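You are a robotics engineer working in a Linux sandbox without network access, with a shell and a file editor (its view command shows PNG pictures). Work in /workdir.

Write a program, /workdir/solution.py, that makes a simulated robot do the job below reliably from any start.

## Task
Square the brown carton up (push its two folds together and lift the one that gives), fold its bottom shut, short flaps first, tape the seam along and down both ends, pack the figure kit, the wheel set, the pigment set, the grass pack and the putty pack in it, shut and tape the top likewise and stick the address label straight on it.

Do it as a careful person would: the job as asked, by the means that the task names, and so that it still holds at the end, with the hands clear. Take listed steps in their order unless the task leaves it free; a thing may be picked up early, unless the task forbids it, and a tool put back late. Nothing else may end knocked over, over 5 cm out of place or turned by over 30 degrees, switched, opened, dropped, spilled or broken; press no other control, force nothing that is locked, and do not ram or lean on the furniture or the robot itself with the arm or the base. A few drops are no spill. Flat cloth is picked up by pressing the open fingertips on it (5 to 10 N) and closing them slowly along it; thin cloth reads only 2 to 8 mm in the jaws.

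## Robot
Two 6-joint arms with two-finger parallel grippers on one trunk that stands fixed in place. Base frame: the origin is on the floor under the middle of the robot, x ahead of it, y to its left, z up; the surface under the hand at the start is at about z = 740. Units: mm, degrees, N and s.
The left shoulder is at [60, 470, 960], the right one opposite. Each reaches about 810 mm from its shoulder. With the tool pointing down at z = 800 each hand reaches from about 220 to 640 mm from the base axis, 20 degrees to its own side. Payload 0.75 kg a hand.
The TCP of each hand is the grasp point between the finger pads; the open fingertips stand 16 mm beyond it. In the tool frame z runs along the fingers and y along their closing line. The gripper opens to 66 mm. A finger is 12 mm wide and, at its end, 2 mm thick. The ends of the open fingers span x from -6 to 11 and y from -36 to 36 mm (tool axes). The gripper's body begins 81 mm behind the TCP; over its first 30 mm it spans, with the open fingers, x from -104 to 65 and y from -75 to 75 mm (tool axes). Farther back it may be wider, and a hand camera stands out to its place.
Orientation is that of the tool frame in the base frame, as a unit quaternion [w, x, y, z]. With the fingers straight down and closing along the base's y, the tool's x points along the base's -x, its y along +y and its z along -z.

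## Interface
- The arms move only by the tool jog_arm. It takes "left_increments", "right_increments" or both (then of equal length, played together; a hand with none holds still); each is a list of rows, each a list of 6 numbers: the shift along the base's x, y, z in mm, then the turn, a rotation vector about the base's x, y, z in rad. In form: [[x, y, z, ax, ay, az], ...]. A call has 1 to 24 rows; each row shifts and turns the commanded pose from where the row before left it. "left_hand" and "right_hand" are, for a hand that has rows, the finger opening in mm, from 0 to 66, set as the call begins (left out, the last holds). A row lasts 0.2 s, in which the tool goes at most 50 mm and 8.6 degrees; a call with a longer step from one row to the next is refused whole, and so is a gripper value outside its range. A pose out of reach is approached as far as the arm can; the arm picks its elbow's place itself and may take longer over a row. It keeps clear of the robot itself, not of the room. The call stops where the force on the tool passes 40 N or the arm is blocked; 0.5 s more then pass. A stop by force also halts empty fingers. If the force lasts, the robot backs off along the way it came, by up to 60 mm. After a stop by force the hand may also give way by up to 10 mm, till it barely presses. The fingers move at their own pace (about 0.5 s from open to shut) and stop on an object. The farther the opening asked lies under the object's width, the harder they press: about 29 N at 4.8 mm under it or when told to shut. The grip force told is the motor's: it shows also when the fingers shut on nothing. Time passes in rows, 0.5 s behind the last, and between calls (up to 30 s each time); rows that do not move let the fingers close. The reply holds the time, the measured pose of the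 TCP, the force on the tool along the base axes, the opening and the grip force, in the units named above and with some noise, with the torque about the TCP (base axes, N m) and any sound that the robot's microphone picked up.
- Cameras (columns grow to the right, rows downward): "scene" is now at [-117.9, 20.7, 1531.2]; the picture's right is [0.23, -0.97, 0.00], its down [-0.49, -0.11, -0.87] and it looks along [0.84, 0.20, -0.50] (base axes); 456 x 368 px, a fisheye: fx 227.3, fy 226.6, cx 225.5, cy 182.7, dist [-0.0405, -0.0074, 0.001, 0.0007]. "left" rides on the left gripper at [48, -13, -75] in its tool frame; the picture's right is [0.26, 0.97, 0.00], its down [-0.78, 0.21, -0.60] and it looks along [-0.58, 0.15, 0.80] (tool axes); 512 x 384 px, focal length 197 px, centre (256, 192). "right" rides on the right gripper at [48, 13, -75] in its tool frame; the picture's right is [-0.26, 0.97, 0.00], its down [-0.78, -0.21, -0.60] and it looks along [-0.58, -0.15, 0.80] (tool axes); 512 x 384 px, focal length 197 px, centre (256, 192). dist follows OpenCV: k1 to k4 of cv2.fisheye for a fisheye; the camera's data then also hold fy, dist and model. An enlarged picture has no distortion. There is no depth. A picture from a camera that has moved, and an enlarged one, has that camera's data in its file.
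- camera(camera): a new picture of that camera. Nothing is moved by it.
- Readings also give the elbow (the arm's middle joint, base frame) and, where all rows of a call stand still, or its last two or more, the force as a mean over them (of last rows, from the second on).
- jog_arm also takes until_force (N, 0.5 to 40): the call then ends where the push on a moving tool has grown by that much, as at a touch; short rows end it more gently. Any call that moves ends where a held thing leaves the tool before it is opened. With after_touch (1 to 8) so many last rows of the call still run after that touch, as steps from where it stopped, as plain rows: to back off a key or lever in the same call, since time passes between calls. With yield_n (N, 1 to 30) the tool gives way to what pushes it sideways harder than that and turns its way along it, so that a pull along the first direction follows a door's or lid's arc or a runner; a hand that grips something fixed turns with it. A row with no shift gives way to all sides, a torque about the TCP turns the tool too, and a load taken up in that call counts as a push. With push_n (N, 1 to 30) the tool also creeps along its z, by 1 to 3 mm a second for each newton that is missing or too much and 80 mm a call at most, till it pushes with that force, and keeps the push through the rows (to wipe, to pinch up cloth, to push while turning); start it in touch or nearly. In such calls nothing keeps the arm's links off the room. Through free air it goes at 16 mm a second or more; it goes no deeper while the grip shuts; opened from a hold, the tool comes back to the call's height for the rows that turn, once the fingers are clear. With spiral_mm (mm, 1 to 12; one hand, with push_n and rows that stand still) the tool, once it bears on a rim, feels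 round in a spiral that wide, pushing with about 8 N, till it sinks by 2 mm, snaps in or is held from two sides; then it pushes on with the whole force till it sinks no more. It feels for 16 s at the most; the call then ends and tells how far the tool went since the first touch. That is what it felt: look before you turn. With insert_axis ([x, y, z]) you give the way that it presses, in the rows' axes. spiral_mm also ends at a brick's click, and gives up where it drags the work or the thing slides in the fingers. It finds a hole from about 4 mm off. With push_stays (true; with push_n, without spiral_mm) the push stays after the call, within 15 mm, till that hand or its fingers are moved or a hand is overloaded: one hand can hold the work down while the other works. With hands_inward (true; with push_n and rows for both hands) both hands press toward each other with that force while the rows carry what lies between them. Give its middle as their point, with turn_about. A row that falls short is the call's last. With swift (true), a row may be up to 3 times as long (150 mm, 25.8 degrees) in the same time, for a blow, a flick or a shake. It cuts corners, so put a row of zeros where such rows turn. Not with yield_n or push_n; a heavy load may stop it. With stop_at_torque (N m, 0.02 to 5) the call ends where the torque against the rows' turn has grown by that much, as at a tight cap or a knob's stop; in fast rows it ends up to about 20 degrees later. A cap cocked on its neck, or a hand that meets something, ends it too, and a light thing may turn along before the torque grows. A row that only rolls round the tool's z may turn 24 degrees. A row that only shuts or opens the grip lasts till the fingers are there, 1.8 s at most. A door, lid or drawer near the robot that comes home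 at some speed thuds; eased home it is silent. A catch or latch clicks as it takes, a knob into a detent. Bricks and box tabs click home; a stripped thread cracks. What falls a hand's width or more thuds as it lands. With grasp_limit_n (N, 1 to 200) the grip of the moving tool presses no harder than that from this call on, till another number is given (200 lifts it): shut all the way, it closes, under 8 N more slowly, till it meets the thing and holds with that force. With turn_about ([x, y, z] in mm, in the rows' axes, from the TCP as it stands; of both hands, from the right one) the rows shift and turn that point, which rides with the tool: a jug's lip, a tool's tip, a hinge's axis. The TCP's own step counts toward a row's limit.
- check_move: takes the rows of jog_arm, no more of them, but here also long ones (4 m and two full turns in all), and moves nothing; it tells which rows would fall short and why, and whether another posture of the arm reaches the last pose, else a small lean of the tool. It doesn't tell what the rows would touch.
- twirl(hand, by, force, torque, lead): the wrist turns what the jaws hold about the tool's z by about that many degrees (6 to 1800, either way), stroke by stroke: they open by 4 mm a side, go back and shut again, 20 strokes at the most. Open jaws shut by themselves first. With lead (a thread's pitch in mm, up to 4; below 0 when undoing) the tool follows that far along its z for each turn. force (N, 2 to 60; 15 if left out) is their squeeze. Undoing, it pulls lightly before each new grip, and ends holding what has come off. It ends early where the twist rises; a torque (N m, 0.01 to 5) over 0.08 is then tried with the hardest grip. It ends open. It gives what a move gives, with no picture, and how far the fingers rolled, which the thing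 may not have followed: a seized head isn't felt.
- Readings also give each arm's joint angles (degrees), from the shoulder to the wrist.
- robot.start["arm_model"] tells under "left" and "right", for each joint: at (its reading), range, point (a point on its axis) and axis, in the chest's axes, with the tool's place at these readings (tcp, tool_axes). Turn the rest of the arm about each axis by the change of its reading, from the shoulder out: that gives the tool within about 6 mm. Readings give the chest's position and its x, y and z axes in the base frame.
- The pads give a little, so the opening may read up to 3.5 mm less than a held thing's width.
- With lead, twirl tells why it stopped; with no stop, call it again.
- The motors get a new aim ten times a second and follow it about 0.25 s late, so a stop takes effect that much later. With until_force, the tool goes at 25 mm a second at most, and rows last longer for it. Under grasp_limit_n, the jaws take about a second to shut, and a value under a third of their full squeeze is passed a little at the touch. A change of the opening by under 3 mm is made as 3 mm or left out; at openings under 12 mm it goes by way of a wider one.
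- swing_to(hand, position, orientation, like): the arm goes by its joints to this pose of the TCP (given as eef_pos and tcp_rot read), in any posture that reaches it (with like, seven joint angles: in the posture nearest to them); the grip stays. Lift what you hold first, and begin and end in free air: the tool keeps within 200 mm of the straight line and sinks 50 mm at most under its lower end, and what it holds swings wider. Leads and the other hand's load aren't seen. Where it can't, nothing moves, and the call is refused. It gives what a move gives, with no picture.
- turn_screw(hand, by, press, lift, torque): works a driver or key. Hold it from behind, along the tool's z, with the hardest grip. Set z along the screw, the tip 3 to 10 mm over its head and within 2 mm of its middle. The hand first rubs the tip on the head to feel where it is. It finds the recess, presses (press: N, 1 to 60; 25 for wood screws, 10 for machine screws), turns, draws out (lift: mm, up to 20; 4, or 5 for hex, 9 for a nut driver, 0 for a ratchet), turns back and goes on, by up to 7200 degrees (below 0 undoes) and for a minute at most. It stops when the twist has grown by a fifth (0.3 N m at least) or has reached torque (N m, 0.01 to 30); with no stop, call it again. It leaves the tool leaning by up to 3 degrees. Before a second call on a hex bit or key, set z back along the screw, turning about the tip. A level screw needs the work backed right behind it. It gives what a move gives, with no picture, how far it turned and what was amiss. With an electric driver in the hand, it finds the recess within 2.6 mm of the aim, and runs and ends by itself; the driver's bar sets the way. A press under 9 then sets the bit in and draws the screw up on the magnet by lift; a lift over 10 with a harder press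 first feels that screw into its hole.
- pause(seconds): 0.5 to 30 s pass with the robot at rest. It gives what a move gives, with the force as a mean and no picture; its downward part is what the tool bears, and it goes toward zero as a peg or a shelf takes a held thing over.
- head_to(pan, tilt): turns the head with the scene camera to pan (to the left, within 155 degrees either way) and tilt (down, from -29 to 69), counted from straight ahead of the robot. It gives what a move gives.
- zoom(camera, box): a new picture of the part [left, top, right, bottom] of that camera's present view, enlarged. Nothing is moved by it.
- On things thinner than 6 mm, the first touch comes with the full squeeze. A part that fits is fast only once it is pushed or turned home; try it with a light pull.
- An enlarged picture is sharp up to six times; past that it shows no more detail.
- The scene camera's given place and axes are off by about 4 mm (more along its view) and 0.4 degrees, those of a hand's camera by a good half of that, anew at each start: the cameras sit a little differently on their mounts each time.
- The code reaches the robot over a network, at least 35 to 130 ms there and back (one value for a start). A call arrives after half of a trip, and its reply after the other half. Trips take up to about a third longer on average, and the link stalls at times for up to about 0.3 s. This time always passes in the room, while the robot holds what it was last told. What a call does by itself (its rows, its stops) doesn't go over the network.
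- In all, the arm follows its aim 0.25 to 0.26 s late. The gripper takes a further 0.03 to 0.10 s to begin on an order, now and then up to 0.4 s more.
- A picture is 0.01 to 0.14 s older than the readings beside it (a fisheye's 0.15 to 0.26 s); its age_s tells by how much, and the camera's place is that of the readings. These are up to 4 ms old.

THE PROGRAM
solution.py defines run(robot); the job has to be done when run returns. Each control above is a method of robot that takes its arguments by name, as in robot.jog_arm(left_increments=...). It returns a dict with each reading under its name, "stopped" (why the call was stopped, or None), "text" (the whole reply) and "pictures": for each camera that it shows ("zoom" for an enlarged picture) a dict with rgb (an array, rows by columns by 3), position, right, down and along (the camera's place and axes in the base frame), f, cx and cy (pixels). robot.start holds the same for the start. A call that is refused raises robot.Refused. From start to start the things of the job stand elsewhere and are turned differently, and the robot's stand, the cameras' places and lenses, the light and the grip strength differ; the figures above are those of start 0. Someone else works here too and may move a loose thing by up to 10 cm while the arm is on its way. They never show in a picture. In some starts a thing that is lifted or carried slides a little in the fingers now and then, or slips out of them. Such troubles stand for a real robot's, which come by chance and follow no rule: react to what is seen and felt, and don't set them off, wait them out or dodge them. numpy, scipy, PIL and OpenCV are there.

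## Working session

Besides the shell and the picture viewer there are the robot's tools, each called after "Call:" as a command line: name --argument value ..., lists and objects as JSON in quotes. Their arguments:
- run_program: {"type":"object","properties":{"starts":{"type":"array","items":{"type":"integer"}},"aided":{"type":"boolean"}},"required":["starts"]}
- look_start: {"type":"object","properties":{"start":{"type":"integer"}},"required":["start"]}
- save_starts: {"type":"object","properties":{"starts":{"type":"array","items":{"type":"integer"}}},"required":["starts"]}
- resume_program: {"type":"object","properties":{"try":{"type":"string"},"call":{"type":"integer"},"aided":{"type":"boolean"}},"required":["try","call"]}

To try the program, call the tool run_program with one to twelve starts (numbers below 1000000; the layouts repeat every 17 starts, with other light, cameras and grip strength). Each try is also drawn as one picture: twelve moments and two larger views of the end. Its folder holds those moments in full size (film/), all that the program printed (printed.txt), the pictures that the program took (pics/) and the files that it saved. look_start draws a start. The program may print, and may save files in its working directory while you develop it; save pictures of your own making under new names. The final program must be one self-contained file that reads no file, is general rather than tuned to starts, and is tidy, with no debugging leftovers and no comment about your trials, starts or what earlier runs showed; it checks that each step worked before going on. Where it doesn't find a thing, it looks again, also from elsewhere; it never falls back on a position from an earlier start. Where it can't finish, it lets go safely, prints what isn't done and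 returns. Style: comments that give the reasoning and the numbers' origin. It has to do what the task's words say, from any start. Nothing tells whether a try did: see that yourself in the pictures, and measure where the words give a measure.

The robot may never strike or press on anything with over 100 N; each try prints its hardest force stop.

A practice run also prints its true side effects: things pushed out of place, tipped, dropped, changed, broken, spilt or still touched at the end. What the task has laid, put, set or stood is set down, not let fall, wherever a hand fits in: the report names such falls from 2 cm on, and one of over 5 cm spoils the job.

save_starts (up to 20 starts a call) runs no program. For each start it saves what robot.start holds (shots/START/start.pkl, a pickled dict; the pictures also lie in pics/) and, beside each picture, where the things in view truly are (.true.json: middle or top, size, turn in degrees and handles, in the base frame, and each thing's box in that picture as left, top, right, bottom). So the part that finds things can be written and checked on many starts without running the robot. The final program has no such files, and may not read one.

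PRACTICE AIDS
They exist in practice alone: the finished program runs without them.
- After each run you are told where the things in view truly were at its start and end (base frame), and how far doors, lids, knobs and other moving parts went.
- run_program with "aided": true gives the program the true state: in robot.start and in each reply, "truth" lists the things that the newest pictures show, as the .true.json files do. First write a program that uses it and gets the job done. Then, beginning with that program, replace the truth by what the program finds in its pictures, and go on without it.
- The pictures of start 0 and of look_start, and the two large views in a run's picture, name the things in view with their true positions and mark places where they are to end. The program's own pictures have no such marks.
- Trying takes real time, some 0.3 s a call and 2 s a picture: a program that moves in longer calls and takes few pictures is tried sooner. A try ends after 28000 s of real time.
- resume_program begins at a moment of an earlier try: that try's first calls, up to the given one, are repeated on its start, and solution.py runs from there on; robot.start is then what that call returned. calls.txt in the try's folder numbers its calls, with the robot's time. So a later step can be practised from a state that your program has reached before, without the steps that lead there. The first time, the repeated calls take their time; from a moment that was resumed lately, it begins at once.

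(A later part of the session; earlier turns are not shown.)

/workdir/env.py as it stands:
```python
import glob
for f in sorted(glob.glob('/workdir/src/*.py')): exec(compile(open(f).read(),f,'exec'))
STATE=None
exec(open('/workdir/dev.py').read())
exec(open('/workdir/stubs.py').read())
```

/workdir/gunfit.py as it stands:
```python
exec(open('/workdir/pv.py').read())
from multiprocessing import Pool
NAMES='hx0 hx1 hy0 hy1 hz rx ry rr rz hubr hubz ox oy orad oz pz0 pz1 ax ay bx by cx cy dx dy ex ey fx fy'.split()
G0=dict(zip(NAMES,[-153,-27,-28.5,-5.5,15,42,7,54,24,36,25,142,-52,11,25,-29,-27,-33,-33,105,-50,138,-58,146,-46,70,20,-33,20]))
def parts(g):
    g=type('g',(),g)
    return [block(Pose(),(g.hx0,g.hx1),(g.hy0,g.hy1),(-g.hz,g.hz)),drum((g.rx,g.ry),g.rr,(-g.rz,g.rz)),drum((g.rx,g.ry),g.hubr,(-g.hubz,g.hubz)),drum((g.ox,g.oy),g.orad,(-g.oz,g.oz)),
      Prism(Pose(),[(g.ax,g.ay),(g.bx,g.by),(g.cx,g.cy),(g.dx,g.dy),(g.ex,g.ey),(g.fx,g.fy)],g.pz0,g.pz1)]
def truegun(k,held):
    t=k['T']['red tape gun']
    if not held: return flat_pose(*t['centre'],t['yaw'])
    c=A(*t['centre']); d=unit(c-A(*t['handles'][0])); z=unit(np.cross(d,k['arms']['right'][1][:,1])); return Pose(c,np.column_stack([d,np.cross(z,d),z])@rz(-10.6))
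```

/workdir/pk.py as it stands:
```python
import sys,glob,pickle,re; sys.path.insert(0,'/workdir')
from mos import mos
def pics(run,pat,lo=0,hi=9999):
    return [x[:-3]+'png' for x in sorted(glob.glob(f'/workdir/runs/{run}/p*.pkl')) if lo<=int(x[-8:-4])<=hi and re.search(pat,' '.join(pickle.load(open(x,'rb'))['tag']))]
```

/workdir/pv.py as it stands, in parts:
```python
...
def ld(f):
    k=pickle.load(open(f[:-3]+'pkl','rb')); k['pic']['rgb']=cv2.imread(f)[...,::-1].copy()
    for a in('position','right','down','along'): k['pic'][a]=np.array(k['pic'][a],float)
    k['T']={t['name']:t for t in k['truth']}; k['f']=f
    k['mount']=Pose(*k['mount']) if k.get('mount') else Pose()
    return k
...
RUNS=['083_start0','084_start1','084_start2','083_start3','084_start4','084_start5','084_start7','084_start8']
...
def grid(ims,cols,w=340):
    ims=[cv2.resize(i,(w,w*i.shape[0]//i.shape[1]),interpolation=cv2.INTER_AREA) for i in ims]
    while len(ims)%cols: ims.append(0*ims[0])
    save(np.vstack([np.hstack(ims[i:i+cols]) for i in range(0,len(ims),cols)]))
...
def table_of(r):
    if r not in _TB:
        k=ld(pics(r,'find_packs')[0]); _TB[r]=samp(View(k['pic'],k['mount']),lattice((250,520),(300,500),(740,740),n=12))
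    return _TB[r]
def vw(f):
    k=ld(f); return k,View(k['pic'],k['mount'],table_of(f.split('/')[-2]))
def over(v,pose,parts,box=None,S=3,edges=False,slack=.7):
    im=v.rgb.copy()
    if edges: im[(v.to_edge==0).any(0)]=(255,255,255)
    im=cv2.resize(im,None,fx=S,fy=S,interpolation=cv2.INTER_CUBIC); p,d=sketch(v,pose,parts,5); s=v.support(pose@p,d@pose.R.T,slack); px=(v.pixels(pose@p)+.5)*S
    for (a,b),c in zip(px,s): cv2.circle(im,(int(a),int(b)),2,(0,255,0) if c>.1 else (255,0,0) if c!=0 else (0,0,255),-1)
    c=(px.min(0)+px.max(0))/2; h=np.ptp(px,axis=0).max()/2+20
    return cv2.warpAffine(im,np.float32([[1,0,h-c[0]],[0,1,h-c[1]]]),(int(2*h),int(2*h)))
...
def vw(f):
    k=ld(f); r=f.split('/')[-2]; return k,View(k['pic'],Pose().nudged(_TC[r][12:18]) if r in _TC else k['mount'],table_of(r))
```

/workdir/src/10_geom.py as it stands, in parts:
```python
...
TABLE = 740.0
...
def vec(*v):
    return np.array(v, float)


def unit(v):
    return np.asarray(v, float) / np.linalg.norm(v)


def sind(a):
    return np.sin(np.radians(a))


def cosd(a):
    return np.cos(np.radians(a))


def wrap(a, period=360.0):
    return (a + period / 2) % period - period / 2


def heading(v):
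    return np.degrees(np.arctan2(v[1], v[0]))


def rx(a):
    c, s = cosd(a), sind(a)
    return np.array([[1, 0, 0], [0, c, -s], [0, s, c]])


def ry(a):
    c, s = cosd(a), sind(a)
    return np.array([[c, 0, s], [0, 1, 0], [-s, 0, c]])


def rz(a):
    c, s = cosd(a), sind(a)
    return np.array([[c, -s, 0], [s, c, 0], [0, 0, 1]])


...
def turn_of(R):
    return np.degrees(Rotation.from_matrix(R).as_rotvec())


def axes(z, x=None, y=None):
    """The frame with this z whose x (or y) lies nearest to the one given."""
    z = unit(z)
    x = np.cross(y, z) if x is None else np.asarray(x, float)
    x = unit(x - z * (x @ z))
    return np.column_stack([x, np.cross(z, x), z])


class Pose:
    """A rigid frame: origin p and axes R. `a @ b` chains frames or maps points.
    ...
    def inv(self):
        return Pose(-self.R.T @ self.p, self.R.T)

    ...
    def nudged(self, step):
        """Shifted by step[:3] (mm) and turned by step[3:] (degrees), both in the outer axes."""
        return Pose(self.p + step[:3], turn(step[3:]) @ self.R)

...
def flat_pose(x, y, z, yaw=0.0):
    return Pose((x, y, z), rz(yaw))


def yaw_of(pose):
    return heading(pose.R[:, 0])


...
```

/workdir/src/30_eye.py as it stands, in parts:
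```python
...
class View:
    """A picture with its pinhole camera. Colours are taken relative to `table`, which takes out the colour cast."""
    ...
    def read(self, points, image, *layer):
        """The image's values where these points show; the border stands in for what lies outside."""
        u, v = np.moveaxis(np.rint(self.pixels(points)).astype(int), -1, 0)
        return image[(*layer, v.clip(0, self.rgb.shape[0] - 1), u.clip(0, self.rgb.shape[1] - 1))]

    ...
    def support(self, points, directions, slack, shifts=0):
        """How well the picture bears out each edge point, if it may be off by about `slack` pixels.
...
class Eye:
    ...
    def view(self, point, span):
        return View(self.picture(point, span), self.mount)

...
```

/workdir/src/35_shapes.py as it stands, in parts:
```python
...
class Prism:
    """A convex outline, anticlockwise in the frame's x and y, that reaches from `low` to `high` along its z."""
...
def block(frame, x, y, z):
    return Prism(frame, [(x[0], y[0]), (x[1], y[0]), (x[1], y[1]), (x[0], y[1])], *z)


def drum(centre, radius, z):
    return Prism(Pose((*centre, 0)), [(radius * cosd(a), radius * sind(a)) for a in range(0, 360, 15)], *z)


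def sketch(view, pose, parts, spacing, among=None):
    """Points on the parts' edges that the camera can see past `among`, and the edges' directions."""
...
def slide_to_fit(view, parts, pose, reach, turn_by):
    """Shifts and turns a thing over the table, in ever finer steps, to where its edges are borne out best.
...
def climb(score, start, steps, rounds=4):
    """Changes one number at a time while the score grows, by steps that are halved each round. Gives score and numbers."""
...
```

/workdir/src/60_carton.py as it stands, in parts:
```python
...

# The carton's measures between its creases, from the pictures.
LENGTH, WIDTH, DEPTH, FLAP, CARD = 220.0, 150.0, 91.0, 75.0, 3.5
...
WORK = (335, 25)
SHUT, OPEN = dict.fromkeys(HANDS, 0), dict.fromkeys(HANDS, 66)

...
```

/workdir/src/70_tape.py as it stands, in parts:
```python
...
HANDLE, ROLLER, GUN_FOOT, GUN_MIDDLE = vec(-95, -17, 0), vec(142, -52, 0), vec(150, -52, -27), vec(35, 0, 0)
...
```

```bash
cd /workdir; cat > t.py <<'E'
exec(open('/workdir/gunfit.py').read())
import time
L=[];H=[]
for r in RUNS:
    f=pics(r,'t_find_gun'); L+= [f[0],f[1]]
    f=pics(r,'t_find_held_gun'); H+=f[:4]
S=[]
for f in L+H:
    k,v=vw(f); held=f in H
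    if held:
        b=np.zeros(v.rgb.shape[:2],bool); b[[0,-1]]=b[:,[0,-1]]=True; v.blind=b
    S.append([v,truegun(k,held),held,truegun(k,held)])
def sc(v,pose,P_,slack):
    p,d=sketch(v,pose,P_,4); return v.support(pose@p,d@pose.R.T,slack).sum()/300
def fitpose(s,P_,slack):
    v,pose,held,_=s
    p,d=sketch(v,pose,P_,3)
    mk=(lambda a:pose.nudged(a)) if held else (lambda a:pose.nudged(vec(a[0],a[1],0,0,0,a[2])))
    def f(a):
        q=mk(a); return v.support(q@p,d@q.R.T,slack).mean()-(0.002*((q.p-s[3].p)@unit(q.p-v.camera.p))**2 if held else 0)
    c,a=climb(f,np.zeros(6 if held else 3),[1.5]*3+[1]*3 if held else (1.5,1.5,1),3); s[1]=mk(a); return c
g=dict(G0); g.update(hx0=-151,hy0=-28,hy1=-7,hz=14,rr=55.5,hubr=38)
for it,slack in enumerate((1.5,1.5,.7,.7)):
    t=time.time(); P_=parts(g); cs=[fitpose(s,P_,slack) for s in S]
    use=S[it%2::2]
    def tot(g):
        P_=parts(g)
        o=0
        for s in use:
            p,d=sketch(s[0],s[1],P_,4); o+=s[0].support(s[1]@p,d@s[1].R.T,slack).mean()
        return o
    best=tot(g)
    for n in NAMES:
        for st in (2,1) if it<2 else (1,.5):
            for sg in(1,-1):
                h=dict(g); h[n]+=sg*st; c=tot(h)
                if c>best: best,g=c,h; break
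    print(it,np.mean(cs[:len(L)]),np.mean(cs[len(L):]),best/len(use),g,time.time()-t,flush=True)
pickle.dump(g,open('v/gun.pkl','wb'))
for s in S: print(s[2],s[3].inv()@s[1].p,turn_of(s[3].R.T@s[1].R),s[1]@ROLLER-s[3]@ROLLER)
grid([over(S[i][0],S[i][1],parts(g)) for i in(0,5,9,16,21,26)],3,w=450)
E
python3 t.py
```

```text
0 0.1663171 0.2448177150959741 0.24094987 {'hx0': -148, 'hx1': -24, 'hy0': -27, 'hy1': -7, 'hz': 14, 'rx': 41, 'ry': 6, 'rr': 54.5, 'rz': 24, 'hubr': 37, 'hubz': 24, 'ox': 143, 'oy': -53, 'orad': 12, 'oz': 25, 'pz0': -28, 'pz1': -27, 'ax': -34, 'ay': -34, 'bx': 102, 'by': -51, 'cx': 140, 'cy': -58, 'dx': 146, 'dy': -46, 'ex': 72, 'ey': 20, 'fx': -33, 'fy': 21} 25.991908311843872
1 0.18419605 0.2671125474980657 0.23729514 {'hx0': -148, 'hx1': -21, 'hy0': -27, 'hy1': -7, 'hz': 14, 'rx': 41, 'ry': 6, 'rr': 54.5, 'rz': 24, 'hubr': 37, 'hubz': 25, 'ox': 142, 'oy': -52, 'orad': 14, 'oz': 22, 'pz0': -28, 'pz1': -27, 'ax': -34, 'ay': -33, 'bx': 101, 'by': -51, 'cx': 141, 'cy': -58, 'dx': 147, 'dy': -48, 'ex': 72, 'ey': 19, 'fx': -33, 'fy': 21} 2.567512035369873
2 0.17934781 0.23918161234486102 0.22790189 {'hx0': -148, 'hx1': -21, 'hy0': -27, 'hy1': -7, 'hz': 13.5, 'rx': 41, 'ry': 6.5, 'rr': 54.0, 'rz': 24, 'hubr': 36.5, 'hubz': 24, 'ox': 141.5, 'oy': -52, 'orad': 14, 'oz': 23, 'pz0': -28, 'pz1': -27, 'ax': -33.5, 'ay': -33, 'bx': 101.5, 'by': -51, 'cx': 142, 'cy': -58, 'dx': 147, 'dy': -49, 'ex': 72, 'ey': 18.5, 'fx': -33, 'fy': 20.5} 3.902657985687256
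3 0.18047784 0.24426427511347765 0.21743532 {'hx0': -147, 'hx1': -21, 'hy0': -27, 'hy1': -7, 'hz': 13.5, 'rx': 41, 'ry': 6.5, 'rr': 54.0, 'rz': 24, 'hubr': 36.5, 'hubz': 24, 'ox': 141.5, 'oy': -51.5, 'orad': 14, 'oz': 22, 'pz0': -28, 'pz1': -27, 'ax': -33.0, 'ay': -33, 'bx': 101.5, 'by': -51, 'cx': 142, 'cy': -58.5, 'dx': 147, 'dy': -49.5, 'ex': 73, 'ey': 18.0, 'fx': -31.5, 'fy': 20.0} 2.5126402378082275
False [-1.6  2.8  0. ] [0.  0.  1.5] [0.8 6.5 0. ]
False [-1.6  2.8  0. ] [0.  0.  1.5] [0.8 6.5 0. ]
False [-3.3  3.1  0. ] [0.  0.  1.5] [-2.1  6.8  0. ]
False [-2.9  3.4  0. ] [0.  0.  1.2] [-2.   6.5  0. ]
False [-4.2  2.8  0. ] [0.  0.  1.5] [-1.9  6.9  0. ]
False [-4.6  2.8  0. ] [0.  0.  1.5] [-2.3  6.9  0. ]
False [-4.8  3.3  0. ] [0.  0.  1.5] [-2.2  7.6  0. ]
False [-4.8  3.3  0. ] [0.  0.  1.5] [-2.2  7.6  0. ]
False [-5.5  2.8  0. ] [0.  0.  1.3] [-3.3  6.6  0. ]
False [-6.3  3.1  0. ] [0.  0.  1.3] [-4.  7.  0.]
False [0.2 1.5 0. ] [0. 0. 2.] [1.1 6.7 0. ]
False [1.  2.1 0. ] [0.  0.  1.7] [1.7 6.8 0. ]
False [-3.9  3.6  0. ] [0.  0.  1.5] [-1.6  7.6  0. ]
False [-3.9  3.6  0. ] [0. 0. 2.] [-1.   8.8  0. ]
False [-3.2  3.   0. ] [0.  0.  1.8] [0.4 7.5 0. ]
False [-3.3  3.3  0. ] [0.  0.  1.8] [0.4 7.9 0. ]
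True [-3.   0.7  2.1] [ 2.7 -0.4  1.1] [0.9 2.9 2.8]
True [-3.6  0.2  2.2] [1.6 0.9 1.5] [-1.6  1.9  4.2]
True [-4.   0.5  0.6] [2.2 0.5 0.8] [-2.6 -1.9  3.8]
True [-0.5  1.5  2.3] [ 1.6 -0.2  1.2] [ 2.1  4.1 -0.1]
True [-2.2  0.7  2.3] [ 3.1 -0.1  1.3] [-0.2  3.7  2. ]
True [-2.6 -0.3  1.6] [2.5 0.5 1.3] [-1.8  1.3  3. ]
True [-3.9  0.2 -0.1] [2.1 0.4 1.5] [-2.9 -0.9  4.7]
True [-0.5  1.2  1.6] [2.2 0.3 1. ] [-0.9  3.6 -0.4]
True [-2.1  0.1  1.3] [ 1.9 -0.5  0.7] [1.  1.5 1.7]
True [-2.6 -0.9  0.6] [1.9 0.  1.3] [-1.2  1.   2.6]
True [-4.2 -0.1  0.2] [2.1 0.2 1.6] [-2.1 -0.8  4.8]
True [-1.2  0.5  1.4] [ 0.5 -0.6  1. ] [2.7 2.7 0.8]
True [-0.8 -0.2  1.5] [ 2.3 -0.3  1.5] [0.2 3.5 0.4]
True [-2.4 -0.   1.1] [1.7 0.6 2. ] [-1.8  3.5  3.6]
True [-4.2 -0.  -0.8] [1.  1.4 2. ] [-4.9 -0.   5.7]
True [-0.1  0.9  1. ] [0.6 0.4 1.9] [ 1.1  5.5 -1.7]
True [-1.6 -0.7  1. ] [2.2 0.6 1.7] [-2.3  3.6  0.7]
True [-3.5 -0.2  1.8] [ 1.6 -0.   1. ] [0.4 0.3 3.5]
True [-4.4  0.3  0.2] [1.5 0.2 1.6] [-1.5 -0.8  5.1]
True [-0.2  0.1  0.5] [0.1 0.5 1.5] [ 0.3  3.8 -1.4]
True [-3.1  1.7  3.5] [2.4 0.4 0.6] [1.  2.5 3.2]
True [-1.2  0.3  1.5] [2.5 0.9 0.9] [-3.   1.6  1.9]
True [-2.4  1.6  1.4] [1.6 0.7 1.3] [-1.7  1.5  4.9]
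True [-2.   1.7  4.7] [2.3 0.2 0.2] [1.6 2.6 2.1]
True [-2.4  1.3  2.7] [1.8 0.8 1.5] [-0.7  4.7  2.4]
True [-2.4  1.2  2.2] [1.4 1.  1.6] [-1.8  3.4  4. ]
True [-3.4  0.7  1.3] [ 1.7 -0.2  0.8] [ 0.4 -1.   3.8]
True [-0.6  1.9  2.9] [1.  1.3 1.4] [-0.2  5.5 -0.8]
True [-3.5  1.1  2.7] [ 1.9 -0.   1. ] [1.6 2.8 3.2]
True [-3.1  0.8  2.2] [2.2 0.5 1.3] [-1.   2.1  4.1]
True [-3.4  0.6  1. ] [1.3 0.2 1.3] [-0.5 -0.1  4.5]
True [-1.9  1.7  2.2] [1.2 0.8 0.8] [-0.  4.  1.]/workdir/src/35_shapes.py:41: RuntimeWarning: invalid value encountered in divide
  directions = (ends[:, 1] - ends[:, 0]) / lengths[:, None]
```

```bash
cd /workdir; N=44 W=170 ./G 083 'ingun|roller' | head -46; python3 - <<'E'
exec(open('/workdir/pv.py').read())
f=pics('083_start0','t_find_held_gun')
print(f)
E
```

```text
== 083_start0
272 cut roller [-1.6 -129.6 -58.9] lean 35 e [1.1 -1.3 2.1 0.8 -0.1 -0.3] [-10. -11. -6.] L [-0.2 0.8 -2.9]
279 ingun [-61.2 -41. 248.8] [2.6 -2.4 22.9] swing -16 lean -1
336 ingun [-95.6 -37.4 237. ] [2.6 -0.8 23.4] swing -25 lean -1
339 ingun [-98. -40.3 237.4] [-0.1 -1. 24.1] swing -25 lean -1
341 ingun [-99.1 -37.2 236.9] [-0.1 -0.6 23.6] swing -25 lean -1
341 down roller [0.5 23.2 11.7] lean 39 e [-0.6 0.5 -2.4 0.1 -0.1 0.2] [4. 3. 3.] L [-1.8 1.8 1.8]
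343 ingun [-97.6 -32.8 236.8] [1.1 -0.1 22.8] swing -25 lean 0
343 end roller [2.6 -102.7 12.1] lean 39 e [2.8 -1.7 -4.2 -0.4 0.2 -0.2] [12. 5. 5.] L [-2.1 1.5 2.3]
350 ingun [-96.3 -37.9 237. ] [1.4 -0.3 23.4] swing -25 lean -1
351 ingun [-96.7 -41.5 236.4] [1. 0.2 23.5] swing -25 lean -2
351 touch roller [0.1 -130. -15.5] lean 65 e [-0.6 -0.2 0.4 -0.2 0.1 -0.1] [2. -1. -0.] L [2.2 -0.8 -0.5]
352 ingun [-89.9 -66.4 234.2] [1.1 -1.2 24.3] swing -23 lean -8
352 wall roller [-6.3 -126.8 -63.3] lean 60 e [-0. -2.5 -1.7 -0.8 1.5 -0.6] [1. -8. 2.] L [0.5 0.9 -0.5]
353 ingun [-92.6 -69.9 232.6] [0.2 -2.4 24.2] swing -24 lean -8
353 cut roller [-0.2 -130.8 -57.2] lean 35 e [0.2 -0.1 3.3 0.7 -0.3 -0.1] [-10. -11. -6.] L [-1.3 0. -2.8]
360 ingun [-63.8 -40.8 247.6] [3.8 -3.1 22.6] swing -17 lean -1
579 ingun [-89.8 -36.1 239.8] [2.1 -0.6 23.2] swing -23 lean -0
588 ingun [-92.6 -39.4 239.5] [-0.1 -0.7 23.7] swing -23 lean -1
590 ingun [-92.6 -36.4 239.7] [0.6 -0.4 23.7] swing -23 lean -0
590 down roller [0.9 21.8 11.2] lean 39 e [1.4 -0.8 -2.8 0.1 -0. 0.2] [12. 7. 6.] L [-0.6 -1.4 1.2]
592 ingun [-93.4 -29. 239.6] [1.1 -0.2 23.1] swing -24 lean 1
592 end roller [1.3 -102.4 11.9] lean 40 e [1.9 -2.4 -4.4 -0.8 0. 0.3] [11. 6. 2.] L [-1.1 -1. 0.7]
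599 ingun [-92.4 -39.5 237.6] [2.3 0.7 23.1] swing -24 lean -1
600 ingun [-93.1 -41.5 237.7] [2. 0.3 23.7] swing -24 lean -2
600 touch roller [0.9 -129.5 -15.9] lean 65 e [0.5 -1.1 -1.1 -0.3 0.4 -0.2] [-4. -1. -2.] L [2.3 0.3 -0.8]
601 ingun [-86.7 -65.9 236.5] [1.1 -1.6 24.9] swing -23 lean -7
601 wall roller [-4.5 -126. -61.7] lean 60 e [1.4 -3.9 -0.3 -1.2 1.2 -0.7] [2. -8. 2.] L [0.3 0.4 -0.5]
602 ingun [-87.1 -70.4 234.2] [0.8 -1.7 24. ] swing -23 lean -8
602 cut roller [-1. -132.2 -60.7] lean 35 e [1.9 -1.8 0.1 0.5 0.2 -0.6] [1. -8. -7.] L [-1.2 -0.2 -3.6]
609 ingun [-63. -40.8 248. ] [3.7 -3.2 22.7] swing -16 lean -1
667 ingun [-91.8 -38.1 240.5] [1.1 0.1 24.8] swing -23 lean -1
670 ingun [-95. -40.3 238.7] [-0.4 -0.1 24.2] swing -24 lean -1
672 ingun [-94.4 -35.7 239.2] [-0.8 -0.1 23.4] swing -23 lean -0
672 down roller [0. 24.3 11.6] lean 39 e [1.1 0.6 -3.3 -0. -0.1 0.2] [-3. -3. 4.] L [-2.2 1.8 -0.6]
674 ingun [-95. -30.3 239.9] [-0.2 0.3 23.8] swing -24 lean 1
674 end roller [-0.8 -102.9 11.9] lean 40 e [1.5 -3.2 -3.7 -0.8 0.5 0.2] [10. 6. 3.] L [-2.2 1.8 -0.6]
681 ingun [-95. -40.8 237.2] [1.1 0.1 23.5] swing -24 lean -2
682 ingun [-94.6 -38.9 238.4] [0.3 0.6 23.9] swing -24 lean -1
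682 touch roller [-2.8 -126.6 -12.6] lean 66 e [-0.7 -0.1 -1.1 -0.2 0.4 0.1] [1. -1. 0.] L [2.4 0.2 -0.4]
683 ingun [-88.1 -66.1 236.2] [0.1 -1.6 24.8] swing -23 lean -7
683 wall roller [-7.9 -125.8 -62.8] lean 60 e [0.5 -3. -1.9 -1.2 1.7 -0.5] [1. -8. 2.] L [-0.5 0.6 -1.4]
684 ingun [-92.4 -72.4 231.9] [-0.8 -2.4 23.7] swing -24 lean -9
684 cut roller [1.5 -131.6 -60.7] lean 35 e [1.3 -0.6 -0. 0.6 -0. -0.2] [1. -9. -8.] L [-0.1 1.3 -4. ]
691 ingun [-61.4 -42.5 249.2] [3.4 -2.8 23.8] swing -16 lean -1
== 083_start3
['/workdir/runs/083_start0/p0249.png', '/workdir/runs/083_start0/p0258.png', '/workdir/runs/083_start0/p0269.png', '/workdir/runs/083_start0/p0279.png', '/workdir/runs/083_start0/p0336.png', '/workdir/runs/083_start0/p0339.png', '/workdir/runs/083_start0/p0350.png', '/workdir/runs/083_start0/p0360.png', '/workdir/runs/083_start0/p0579.png', '/workdir/runs/083_start0/p0588.png', '/workdir/runs/083_start0/p0599.png', '/workdir/runs/083_start0/p0609.png', '/workdir/runs/083_start0/p0667.png', '/workdir/runs/083_start0/p0670.png', '/workdir/runs/083_start0/p0681.png', '/workdir/runs/083_start0/p0691.png']
```

```bash
cd /workdir; cat > src/68_see_gun.py <<'E'
# ---------------------------------------------------------------- finding the tape gun

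# The gun's frame is in its middle: x from the handle to the roller, z along the roller's axle. Measured in pictures.
HANDLE, ROLLER, GUN_FOOT, GUN_MIDDLE = vec(-95, -17, 0), vec(141.5, -51.5, 0), vec(149, -55, -27), vec(35, 0, 0)
ROLLER_RADIUS, GUN_WEIGHT, GUN_LEVEL = 12, 3.5, TABLE + 29
GUN_HANDLE, GUN_ROLL, GUN_HUB = block(Pose(), (-147, -21), (-27, -7), (-13.5, 13.5)), *(drum((41, 6.5), r, (-z, z)) for r, z in ((54, 24), (36.5, 24.4)))
GUN_PARTS = [GUN_HANDLE, GUN_ROLL, GUN_HUB, drum(ROLLER[:2], 13.5, (-23, 23)),
             Prism(Pose(), [(-33, -33), (101, -51), (142, -58.5), (147, -49.5), (73, 18), (-32, 20)], -28, -27)]
E
cat > t.py <<'E'
exec(open('/workdir/gunfit.py').read())
def sc(v,pose):
    p,d=sketch(v,pose,GUN_PARTS,3)
    out=[]
    for slack in(1.5,.7):
        def f(a):
            q=pose@Pose().nudged(a); return v.support(q@p,d@q.R.T,slack).mean()-0.002*((tool.inv()@(q@HANDLE))[1])**2
        c,a=climb(f,np.zeros(6),[1.5]*3+[.7]*3,3); pose=pose@Pose().nudged(a)
    return c,pose
for r in RUNS[:5]:
  for f in pics(r,'t_find_held_gun')[:8]:
    k=ld(f); v=View(k['pic'],k['mount'],table_of(r)); b=np.zeros(v.rgb.shape[:2],bool); b[[0,-1]]=b[:,[0,-1]]=True; v.blind=b
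    tool=Pose(*k['arms']['right'][:2]); g=truegun(k,True)@flat_pose(0,1,0,1.5)
    c,g=sc(v,g); h=tool.inv()@g
    e=Rotation.from_matrix(axes(-X,x=Z).T@h.R).as_euler('YZX',degrees=True)
    print(f[-20:-4],'%.2f'%c,'handle',h@HANDLE,'swing twist roll',e,'w',k['arms']['right'][3],'roller vs truth',g@ROLLER-truegun(k,True)@vec(143,-45.5,0))
E
python3 t.py
```

```text
083_start0/p0249 0.25 handle [-3.   0.4 15.6] swing twist roll [-23.    0.9   1.7] w 21.7 roller vs truth [ 2.9 -0.3  4.8]
083_start0/p0258 0.26 handle [-3.   0.1 16.7] swing twist roll [-23.    0.4   1.6] w 21.7 roller vs truth [-2.3 -2.7  2.9]
083_start0/p0269 0.25 handle [-3.  -0.  15.7] swing twist roll [-23.6   0.6   1.7] w 21.7 roller vs truth [-1.3 -2.9  1.6]
083_start0/p0279 0.25 handle [-1.7  1.1 17.3] swing twist roll [-15.8   0.5   1.2] w 21.7 roller vs truth [4.4 2.  4. ]
083_start0/p0336 0.24 handle [ 0.5  1.2 15.1] swing twist roll [-23.7   1.2   1.6] w 21.7 roller vs truth [0.2 0.6 5.6]
083_start0/p0339 0.25 handle [-1.6  0.2 17.2] swing twist roll [-23.4   0.4   2.4] w 21.7 roller vs truth [-2.4 -2.1  3.7]
083_start0/p0350 0.26 handle [-3.8 -0.3 16. ] swing twist roll [-23.2   0.6   1.7] w 21.7 roller vs truth [ 0.7 -3.6  0.1]
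083_start0/p0360 0.25 handle [-2.5  0.2 18.6] swing twist roll [-16.2   0.4   1.4] w 21.7 roller vs truth [3.9 0.5 2. ]
084_start1/p0269 0.05 handle [15.8 -0.8 34.4] swing twist roll [-18.1   0.    4.2] w 21.6 roller vs truth [-9.3 -3.   2.8]
084_start1/p0278 0.26 handle [-4.8 -0.1 30.7] swing twist roll [-15.5  -0.3   1.4] w 21.6 roller vs truth [ 3.4 -1.7  4.6]
084_start1/p0289 0.05 handle [ 9.3 -0.4 34.1] swing twist roll [-16.8  -2.5   2.1] w 21.6 roller vs truth [-4.3 -9.2 -6.4]
084_start1/p0300 0.05 handle [16.9 -0.6 46. ] swing twist roll [-8.5 -0.6  5.4] w 21.6 roller vs truth [-9.9 -4.3 -5. ]
084_start1/p0358 0.05 handle [10.3 -0.6 35.9] swing twist roll [-27.   -0.3  -0.3] w 21.6 roller vs truth [-1.2 -3.   0.1]
084_start1/p0361 0.25 handle [-6.4 -0.1 24.7] swing twist roll [-24.5   0.1   1.7] w 21.6 roller vs truth [3.5 0.6 3.6]
084_start1/p0372 0.04 handle [ 9.6 -0.1 30.6] swing twist roll [-25.7  -2.2   2.8] w 21.6 roller vs truth [-9.3 -6.4 -4.7]
084_start1/p0383 0.03 handle [ 8.2  0.1 34.7] swing twist roll [-18.8  -1.2   2.4] w 21.6 roller vs truth [-3.9 -3.2 -2.5]
084_start2/p0249 0.25 handle [ 0.1 -0.2  8.1] swing twist roll [-20.2   0.6   2.1] w 21.6 roller vs truth [-1.5 -5.   3.8]
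084_start2/p0258 0.23 handle [ 1.6 -1.1  7. ] swing twist roll [-20.5  -0.1   2.5] w 21.6 roller vs truth [-0.5 -6.9  1.8]
084_start2/p0269 0.22 handle [1.1 0.2 7.5] swing twist roll [-20.6  -0.4   1.9] w 22.0 roller vs truth [-2.1 -5.3  2. ]
084_start2/p0279 0.24 handle [-1.3 -0.4 11.1] swing twist roll [-13.4   0.6   1.2] w 22.0 roller vs truth [-3.8 -3.7  3.1]
084_start2/p0336 0.23 handle [-1.9 -1.5  9.7] swing twist roll [-19.5   0.2   2.6] w 21.6 roller vs truth [-0.7 -3.9  1.7]
084_start2/p0339 0.23 handle [ 0.  -1.3  8.2] swing twist roll [-19.5   0.    2.3] w 21.6 roller vs truth [-0.5 -4.9  1.9]
084_start2/p0350 0.24 handle [0.1 0.3 7.8] swing twist roll [-19.1  -0.3   1.9] w 22.0 roller vs truth [-3.7 -5.1  2.3]
084_start2/p0360 0.24 handle [-2.6 -0.6 12. ] swing twist roll [-12.8   0.6   1. ] w 22.0 roller vs truth [-3.6 -2.8  2.8]
083_start3/p0247 0.26 handle [-1.6 -0.5 16.5] swing twist roll [-27.1   0.5   2.1] w 21.6 roller vs truth [ 0.4 -1.1  1.5]
083_start3/p0256 0.25 handle [ 0.4 -0.5 15.7] swing twist roll [-27.1   0.6   1.9] w 21.6 roller vs truth [-4.9 -2.4  2.5]
083_start3/p0267 0.25 handle [ 0.5 -0.5 16. ] swing twist roll [-27.1  -0.1   1. ] w 21.6 roller vs truth [-3.3 -4.6 -0.8]
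083_start3/p0277 0.23 handle [-1.2 -0.6 18.7] swing twist roll [-18.4  -0.1   0.3] w 21.6 roller vs truth [1.6 1.  1. ]
083_start3/p0546 0.26 handle [ 0.3 -0.5 14. ] swing twist roll [-33.3   0.2   2.3] w 21.6 roller vs truth [-1.6 -2.   1.4]
083_start3/p0555 0.25 handle [-0.1 -1.5 12.7] swing twist roll [-33.3   0.3   1.6] w 21.6 roller vs truth [-1.1 -4.5 -0.2]
083_start3/p0566 0.23 handle [ 1.2 -0.3 12.1] swing twist roll [-33.1  -0.3   1.6] w 21.6 roller vs truth [-2.  -4.4 -0.5]
083_start3/p0576 0.22 handle [-0.6 -0.5 15.7] swing twist roll [-26.8  -0.4   1.4] w 21.6 roller vs truth [-1.7  2.4  0.3]
084_start4/p0277 0.26 handle [ 1.3 -0.4 11.2] swing twist roll [-32.5   0.6   1.6] w 21.7 roller vs truth [-3.  -3.2  0.8]
084_start4/p0286 0.24 handle [ 0.9 -0.8 11.3] swing twist roll [-32.9   0.3   1.9] w 21.7 roller vs truth [ 0.  -7.3 -0.7]
084_start4/p0297 0.25 handle [ 1.7 -0.3  9.6] swing twist roll [-31.9   0.5   1. ] w 21.7 roller vs truth [-1.7 -5.8 -0.4]
084_start4/p0307 0.24 handle [-0.2 -0.2 12.3] swing twist roll [-21.3   0.6   0.2] w 21.7 roller vs truth [-2.7 -2.6  0.3]
084_start4/p0364 0.26 handle [ 1.6 -0.  10.8] swing twist roll [-35.    0.6   1.9] w 21.7 roller vs truth [-3.9 -5.3  0.6]
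084_start4/p0367 0.25 handle [-0.2 -0.9 13.2] swing twist roll [-35.4  -1.    2.3] w 21.7 roller vs truth [ 0.5 -5.7  0.5]
084_start4/p0378 0.26 handle [-4.1 -1.  16.8] swing twist roll [-35.3  -0.9   1.1] w 21.7 roller vs truth [-0.3 -6.1 -1.1]
084_start4/p0388 0.24 handle [-3.1 -0.3 20.1] swing twist roll [-22.    0.8   0.7] w 21.7 roller vs truth [-1.7  0.7 -0.3]
```

```bash
cd /workdir; python3 - <<'E'
exec(open('/workdir/pv.py').read())
f=pics('084_start4','t_find_gun'); print(f)
for x in f[4:7]: print(ld(x)['T']['red tape gun'])
g=pics('083_start3','t_find_gun'); print(g)
for x in g: print(ld(x)['T']['red tape gun']['centre'],ld(x)['T']['red tape gun']['yaw'])
grid([ld(x)['pic']['rgb'] for x in (f[4],f[6],g[-2])],3,w=456)
E
grep -n "TROUBLE\|>>" runs/084_start4/log.txt | tail -12 | cut -c1-260; grep -n "TROUBLE\|>>" runs/083_start3/log.txt | tail -8 | cut -c1-260
```

```text
['/workdir/runs/084_start4/p0266.png', '/workdir/runs/084_start4/p0270.png', '/workdir/runs/084_start4/p0353.png', '/workdir/runs/084_start4/p0357.png', '/workdir/runs/084_start4/p0596.png', '/workdir/runs/084_start4/p0600.png', '/workdir/runs/084_start4/p0611.png', '/workdir/runs/084_start4/p0615.png', '/workdir/runs/084_start4/p0625.png', '/workdir/runs/084_start4/p0629.png', '/workdir/runs/084_start4/p0638.png', '/workdir/runs/084_start4/p0642.png']
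{'name': 'red tape gun', 'centre': [402.0, -485.0, 769.0], 'size': [307.0, 125.0, 58.0], 'yaw': -13.0, 'tilt': 0, 'foot_top_z': [740.0, 798.0], 'handles': [[307.0, -481.0, 769.0]]}
{'name': 'red tape gun', 'centre': [402.0, -485.0, 769.0], 'size': [307.0, 125.0, 58.0], 'yaw': -13.0, 'tilt': 0, 'foot_top_z': [740.0, 798.0], 'handles': [[307.0, -481.0, 769.0]]}
{'name': 'red tape gun', 'centre': [324.0, -442.0, 789.0], 'size': [307.0, 125.0, 58.0], 'yaw': -6.0, 'tilt': 90, 'foot_top_z': [675.0, 903.0], 'handles': [[231.0, -432.0, 771.0]]}
['/workdir/runs/083_start3/p0236.png', '/workdir/runs/083_start3/p0240.png', '/workdir/runs/083_start3/p0323.png', '/workdir/runs/083_start3/p0327.png', '/workdir/runs/083_start3/p0535.png', '/workdir/runs/083_start3/p0539.png', '/workdir/runs/083_start3/p0622.png', '/workdir/runs/083_start3/p0626.png']
[347.0, -544.0, 769.0] -10.0
[347.0, -544.0, 769.0] -10.0
[348.0, -542.0, 769.0] -12.0
[348.0, -542.0, 769.0] -12.0
[350.0, -549.0, 769.0] -12.0
[350.0, -549.0, 769.0] -12.0
[354.0, -546.0, 769.0] -14.0
[354.0, -546.0, 769.0] -14.0
114:369    >> heard: rip
117:370    >> heard: rip, rip, rip, rip
123:380    >> heard: rip
126:381    >> heard: snap
188:603    >> stopped in row 17 (right hand): the held thing left the tool; the commanded pose is now the measured one
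189:603 TROUBLE tape_right_half an arm was stopped (stopped in row 17 (right hand): the held thing left the tool; the commanded pose is now the measured one) ['take_gun:1017', 'move:1284', 'move:342']
196:617 TROUBLE tape_right_half the tape gun isn't in the fingers ['take_gun:1015', 'check_gun:999']
202:630    >> right hand out of reach, approached as far as the arm can: row 4 (row 4: the arm would meet the robot's body; short by 5.0 mm and 0.0 degrees)
203:630 TROUBLE tape_right_half an arm was stopped (out of reach) ['take_gun:1013', 'move:1284', 'move:342']
209:643    >> right hand out of reach, approached as far as the arm can: row 4 (row 4: the arm would meet the robot's body; short by 6.0 mm and 0.0 degrees)
210:643 TROUBLE tape_right_half an arm was stopped (out of reach) ['take_gun:1013', 'move:1284', 'move:342']
214:647 TROUBLE s14_tape_right_half tape_right_half isn't done ['<lambda>:1449', 'see_through:1236']
165:557    >> heard: rip
168:558    >> heard: rip, rip, rip, rip
174:568    >> heard: rip, snap, rip
177:569    >> heard: snap
199:638    >> heard: rip
202:639    >> heard: rip, rip, rip, rip
208:649    >> heard: rip, snap, rip
211:650    >> heard: snap
```

View /workdir/v/a.png

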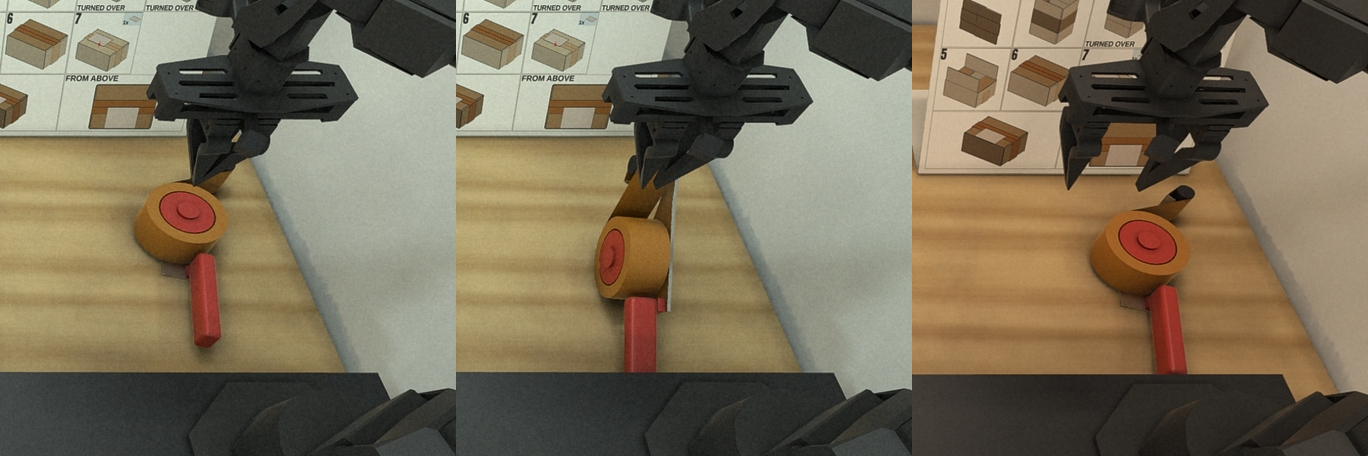

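```bash
cd /workdir
cat > boxset.py <<'E'
exec(open('/workdir/pv.py').read())
def truebox(k):
    T=k['T']; t=T['brown carton']; rim=RIM_ON_FLAPS if t['centre'][2]>830 else RIM_ON_BOTTOM
    yaw=wrap(t['yaw']+90,180); c=vec(*t['centre'])
    w=[T[n] for n in T if n.startswith('brown carton ') and n.split()[2] in('left','right','back','inside')]
    d=rz(t['yaw']+90)@vec(76.7,0,0); ref=np.array((w[0].get('centre') or w[0]['top']))
    p=min((c+d,c-d),key=lambda p:np.linalg.norm((p-ref)[:2]))
    kk='bottom' if rim>880 else 'top'
    f=[T.get(f'brown carton {n} {kk} flap',{}).get('now',np.nan) for n in('left','right','front','back')]
    return flat_pose(*p[:2],rim,yaw),f
E
cat > src/58_see_carton.py <<'E'
# ---------------------------------------------------------------- finding the carton

# The carton's measures between its creases, from the pictures.
LENGTH, WIDTH, DEPTH, FLAP, CARD = 220.0, 150.0, 91.0, 75.0, 3.5
END, SIDE = LENGTH / 2 + CARD, WIDTH / 2 + CARD         # from the middle to the outer faces
# Lying, the carton is a sleeve. Its frame is on the table under the front wall's middle, y along that wall.
# Standing, its frame is level with the upper long creases, y along the seam.
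RIM_ON_FLAPS, RIM_ON_BOTTOM = TABLE + DEPTH + FLAP + 1, TABLE + DEPTH + 2.5
# Here both arms reach all round the carton, clear of the robot's plate, the label feeder and the tape gun.
WORK = (335, 25)
# How far the short and the long flaps stand bent in at the stages of the work.
FLAP_STAGES = [(0, 0), (0, -42), (84, 0), (84, -42), (87, 53), (90, 90)]


def carton_parts(upper, lower=0, angle=90, frame=Pose()):
    """Four upper flaps (two short, two long) bent in by the angles `upper`, the lower ones and the walls."""
    lean = WIDTH * vec(-sind(angle), -cosd(angle))
    a, b = vec(WIDTH / 2, -LENGTH / 2), vec(WIDTH / 2, LENGTH / 2)
    flaps, rest = [], []
    for (start, end), bent in zip(((b, b + lean), (a + lean, a), (a, b), (b + lean, a + lean)), upper):
        span = np.hypot(*(end - start))
        sunk = 4 * (span < LENGTH - 1)
        wall = frame @ flat_pose(*start, 0, heading(end - start))
        flap = lambda z, bend: block(wall @ Pose((0, -CARD / 2, z), rx(-bend)), (3, span - 3), (-CARD / 2, CARD / 2), (0, FLAP + 1))
        flaps.append(flap(-sunk, bent))
        rest += [flap(sunk - DEPTH, 180 - lower), block(wall, (0, span), (-CARD, 0), (sunk - DEPTH, -sunk))]
    return flaps + rest


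def sleeve_parts(angle):
    return carton_parts([0] * 4, 0, angle, Pose((DEPTH / 2, 0, SIDE), ry(90)))


def box_parts(rim, upper):
    return carton_parts(upper, 0 if rim > RIM_ON_BOTTOM + 1 else 90)


def flap_angle(view, box, upper, n):
    def borne_out(angle):
        parts = box_parts(box.p[2], [*upper[:n], angle, *upper[n + 1:]])
        points, directions = sketch(view, box, [parts[n]], 4, parts)
        return view.support(box @ points, directions @ box.R.T, 1.5).sum() if len(points) else 0

    return max(range(-60, 101 if n < 2 else 91, 3), key=lambda a: borne_out(a) - 0.01 * abs(a - upper[n]))


def fit_box(view, guess, reach, turn_by):
    stages = [[short] * 2 + [long] * 2 for short, long in FLAP_STAGES]
    _, box, upper = max([(*slide_to_fit(view, box_parts(guess.p[2], u), guess, reach, turn_by), u) for u in stages], key=first)
    for n in (3, 2, 0, 1):
        upper[n] = flap_angle(view, box, upper, n)
    return *slide_to_fit(view, box_parts(guess.p[2], upper), box, 4, 1.5), upper
E
python3 - <<'E'
import re
s=open('/workdir/src/60_carton.py').read()
a=s.index("# The carton's measures"); b=s.index("SHUT, OPEN")
open('/workdir/src/60_carton.py','w').write(s[:a]+s[b:])
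E
cat > t.py <<'E'
exec(open('/workdir/boxset.py').read())
import time
from multiprocessing import Pool
def one(f):
    k,v=vw(f); b,fl=truebox(k); t=time.time()
    g=flat_pose(*(b.p+(7,-6,0)),yaw_of(b)+3)
    s,p,u=fit_box(v,g,15,6)
    tag=[n for n in k['tag'] if n not in('t_find_box','view','picture','call','<lambda>','see_through')][-1]
    return f"{f[-11:-4]} {tag[:12]:12s} {b.p[2]:.0f} s{s:.2f} e{(p.p-b.p)[:2]} {yaw_of(p)-yaw_of(b):.1f} {u} {np.array(fl).round()} {time.time()-t:.1f}"
fs=pics(sys.argv[1],'t_find_box')
with Pool(2) as P_: print('\n'.join(P_.map(one,fs)))
E
OMP_NUM_THREADS=1 python3 t.py 084_start5
```

```text
5/p0205 fold_short   907 s0.18 e[2.  0.3] 0.2 [0, 0, 0, 0] [ 0. -0.  0.  0.] 1.4
5/p0209 fold_short   907 s0.18 e[1.7 0.3] 0.2 [0, 0, 0, 0] [ 0. -0.  0.  0.] 1.3
5/p0219 fold_short   907 s0.25 e[2. 0.] 0.2 [84, 81, 0, 0] [83. 83.  0.  0.] 1.3
5/p0220 fold_long    907 s0.25 e[2. 0.] 0.2 [84, 81, 0, 0] [83. 83.  0.  0.] 1.3
5/p0224 fold_long    907 s0.15 e[2.  0.7] 0.1 [87, 6, 0, 0] [83. 83.  0.  0.] 1.4
5/p0234 fold_long    907 s0.23 e[1. 0.] 0.2 [9, 9, 54, 42] [87. 87. 53. 53.] 1.2
5/p0235 tape_right_h 907 s0.23 e[1. 0.] 0.2 [9, 9, 54, 42] [87. 87. 53. 53.] 1.2
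5/p0247 lay_strip    907 s0.23 e[1. 0.] 0.2 [9, 9, 54, 42] [87. 87. 53. 53.] 1.3
5/p0252 lay_strip    907 s0.22 e[0.3 0. ] 0.2 [9, 9, 54, 42] [87. 87. 53. 53.] 1.2
5/p0258 lay_strip    907 s0.19 e[0.3 0. ] 0.2 [12, 12, 87, 12] [90. 90. 90. 90.] 1.2
5/p0287 tape_right_h 907 s0.22 e[1.7 2.7] 1.3 [12, 9, 45, 48] [90. 90. 90. 90.] 1.3
5/p0294 turn_across  907 s0.22 e[1.7 1.3] 1.0 [12, 12, 45, 48] [90. 90. 90. 90.] 1.3
5/p0298 slide        907 s0.19 e[1.7 1.7] 1.3 [12, 54, 45, 48] [90. 90. 90. 90.] 1.4
5/p0307 turn_across  907 s0.20 e[2.  0.7] -0.1 [45, -33, 87, 90] [90. 90. 90. 90.] 1.4
5/p0308 turn_along   907 s0.21 e[2.  0.7] -0.2 [45, -33, 87, 90] [90. 90. 90. 90.] 1.4
5/p0312 slide        907 s0.17 e[1.3 1.3] 0.3 [45, -30, 87, 90] [90. 90. 90. 90.] 1.3
5/p0321 turn_along   907 s0.23 e[1. 0.] 0.3 [15, 9, 72, 48] [90. 90. 90. 90.] 1.3
5/p0322 tape_right_h 907 s0.23 e[1. 0.] 0.3 [15, 9, 72, 48] [90. 90. 90. 90.] 1.3
5/p0334 lay_strip    907 s0.23 e[1. 0.] 0.3 [15, 9, 72, 48] [nan 90. 90. 90.] 1.3
5/p0339 lay_strip    907 s0.21 e[1. 0.] 0.3 [15, 9, 72, 48] [90. 90. 90. 90.] 1.3
5/p0368 tape_right_h 907 s0.23 e[ 1.  -0.3] 0.2 [15, 9, 45, 48] [90. 90. 90. 90.] 1.4
5/p0375 turn_over    907 s0.23 e[ 1.  -0.3] 0.2 [15, 9, 45, 48] [90. 90. 90. 90.] 1.4
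5/p0379 roll_over    907 s0.22 e[ 1.  -0.3] 0.2 [15, 6, 45, 48] [90. 90. 90. 90.] 1.4
5/p0395 splay        834 s0.19 e[1.7 1.3] 0.5 [0, 0, 0, 0] [ 0. -0.  1.  0.] 1.3
5/p0398 splay        834 s0.16 e[0.3 0.7] 0.7 [0, 0, 0, 0] [ 0. -0.  1.  0.] 1.3
5/p0407 splay        834 s0.24 e[-0.3 -1. ] 0.2 [0, 0, -42, -42] [  0.   1. -42. -44.] 1.3
5/p0408 pack_next    834 s0.24 e[-0.3 -1. ] 0.2 [0, 0, -42, -42] [  0.   1. -42. -44.] 1.3
5/p0424 pack_next    834 s0.21 e[ 0.3 -0.3] 0.2 [0, 0, 42, -42] [  0.   1. -42. -44.] 1.2
5/p0433 pack_next    834 s0.23 e[-0.3 -0.3] 0.2 [0, 0, -42, -42] [  0.   1. -42. -44.] 1.4
5/p0449 pack_next    834 s0.20 e[ 0.3 -0.3] 0.2 [0, 0, 42, -42] [  0.   1. -42. -44.] 1.4
5/p0458 pack_next    834 s0.22 e[-0.3 -1. ] 0.2 [0, 0, -42, -42] [  0.   1. -42. -44.] 1.4
5/p0474 pack_next    834 s0.20 e[ 0.3 -0.3] 0.2 [0, 0, 42, -42] [  0.   1. -42. -44.] 1.4
5/p0483 pack_next    834 s0.20 e[ 0.3 -1. ] 0.2 [0, 0, -39, -42] [  0.   1. -42. -44.] 1.3
5/p0499 pack_next    834 s0.18 e[ 0.3 -0.3] 0.2 [0, 0, 42, -42] [  0.   1. -42. -44.] 1.3
5/p0508 pack_next    834 s0.20 e[-0.3 -0.3] 0.2 [0, 0, -42, -42] [  0.   1. -42. -44.] 1.3
5/p0524 pack_next    834 s0.18 e[-0.3  0. ] 0.5 [0, 0, 42, -42] [  0.   1. -42. -44.] 1.3
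5/p0533 pack_next    834 s0.20 e[-0.3 -0.3] 0.2 [0, 0, -42, -42] [  0.   1. -42. -44.] 1.3
5/p0535 fold_short   834 s0.20 e[-0.3 -0.3] 0.2 [0, 0, -42, -42] [  0.   1. -42. -44.] 1.3
5/p0539 fold_short   834 s0.20 e[ 0.3 -0.7] 0.2 [0, 0, -39, -42] [  0.   1. -42. -44.] 1.3
5/p0549 fold_short   834 s0.23 e[-0.3  0. ] 0.2 [81, 81, -42, -42] [ 83.  83. -42. -44.] 1.3
5/p0550 fold_long    834 s0.23 e[-0.3  0. ] 0.2 [81, 81, -42, -42] [ 83.  83. -42. -44.] 1.3
5/p0554 fold_long    834 s0.17 e[-1.  -0.3] 0.2 [81, 81, -42, -42] [ 83.  83. -42. -44.] 1.4
5/p0564 fold_long    834 s0.24 e[-0.7  0.7] 0.2 [9, 9, 54, 48] [87. 87. 53. 53.] 1.2
5/p0565 tape_right_h 834 s0.24 e[-0.7  0.7] 0.2 [9, 9, 54, 48] [87. 87. 53. 53.] 1.2
5/p0577 lay_strip    834 s0.24 e[-0.7  0.7] 0.2 [9, 9, 54, 48] [87. 87. 53. 53.] 1.2
5/p0582 lay_strip    834 s0.23 e[-0.3  0.7] 0.2 [9, 9, 54, 51] [87. 87. 53. 53.] 1.2
5/p0588 lay_strip    834 s0.18 e[-0.7  0.7] 0.3 [9, 12, 87, 18] [nan 90. 90. 90.] 1.2
5/p0617 tape_right_h 834 s0.16 e[-1.3 -1. ] 0.2 [9, 12, 69, -33] [90. 90. 90. 90.] 1.2
5/p0624 turn_across  834 s0.16 e[-1.3 -1. ] 0.2 [9, 12, 69, -33] [90. 90. 90. 90.] 1.2
5/p0628 slide        834 s0.14 e[-2.   0.3] 1.2 [9, 87, 69, -33] [90. 90. 90. 90.] 1.2
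5/p0637 turn_across  834 s0.17 e[-1.   0.7] 1.3 [-39, 42, 87, 87] [90. 90. 90. 90.] 1.2
5/p0638 turn_along   834 s0.17 e[-1.   0.7] 1.3 [-39, 42, 87, 87] [90. 90. 90. 90.] 1.2
5/p0642 slide        834 s0.14 e[1. 0.] 0.7 [-27, 42, 90, 87] [90. 90. 90. 90.] 1.2
5/p0652 turn_along   834 s0.17 e[-1.3  0.7] 0.2 [15, 6, 69, -30] [90. 90. 90. 90.] 1.2
5/p0653 tape_right_h 834 s0.16 e[-1.3  0.7] 0.2 [15, 6, 69, -30] [90. 90. 90. 90.] 1.2
5/p0665 lay_strip    834 s0.17 e[-1.3  0.7] 0.2 [15, 6, 69, -30] [90. 90. 90. 90.] 1.2
5/p0670 lay_strip    834 s0.16 e[0.3 0.7] 0.3 [15, 6, 69, 18] [90. 90. 90. 90.] 1.2
5/p0699 tape_right_h 834 s0.19 e[-0.7  0.3] 0.3 [15, 6, 69, 0] [90. 90. 90. 90.] 1.2
5/p0706 make_room    834 s0.18 e[-1.3  0.3] 0.5 [15, 6, 69, -30] [90. 90. 90. 90.] 1.2
5/p0715 make_room    834 s0.14 e[-2.  -0.3] 0.7 [27, -9, 69, -33] [90. 90. 90. 90.] 1.3
5/p0716 stick_label  834 s0.18 e[-1.3  0. ] 0.7 [27, -9, 69, -33] [90. 90. 90. 90.] 1.2
5/p0731 stick_label  834 s0.12 e[0.  0.7] 1.0 [27, -60, 72, 0] [90. 90. 90. 90.] 1.2
5/p0752 stick_label  834 s0.17 e[-2.3  0.3] 0.8 [27, -9, 69, -33] [90. 90. 90. 90.] 1.2
```

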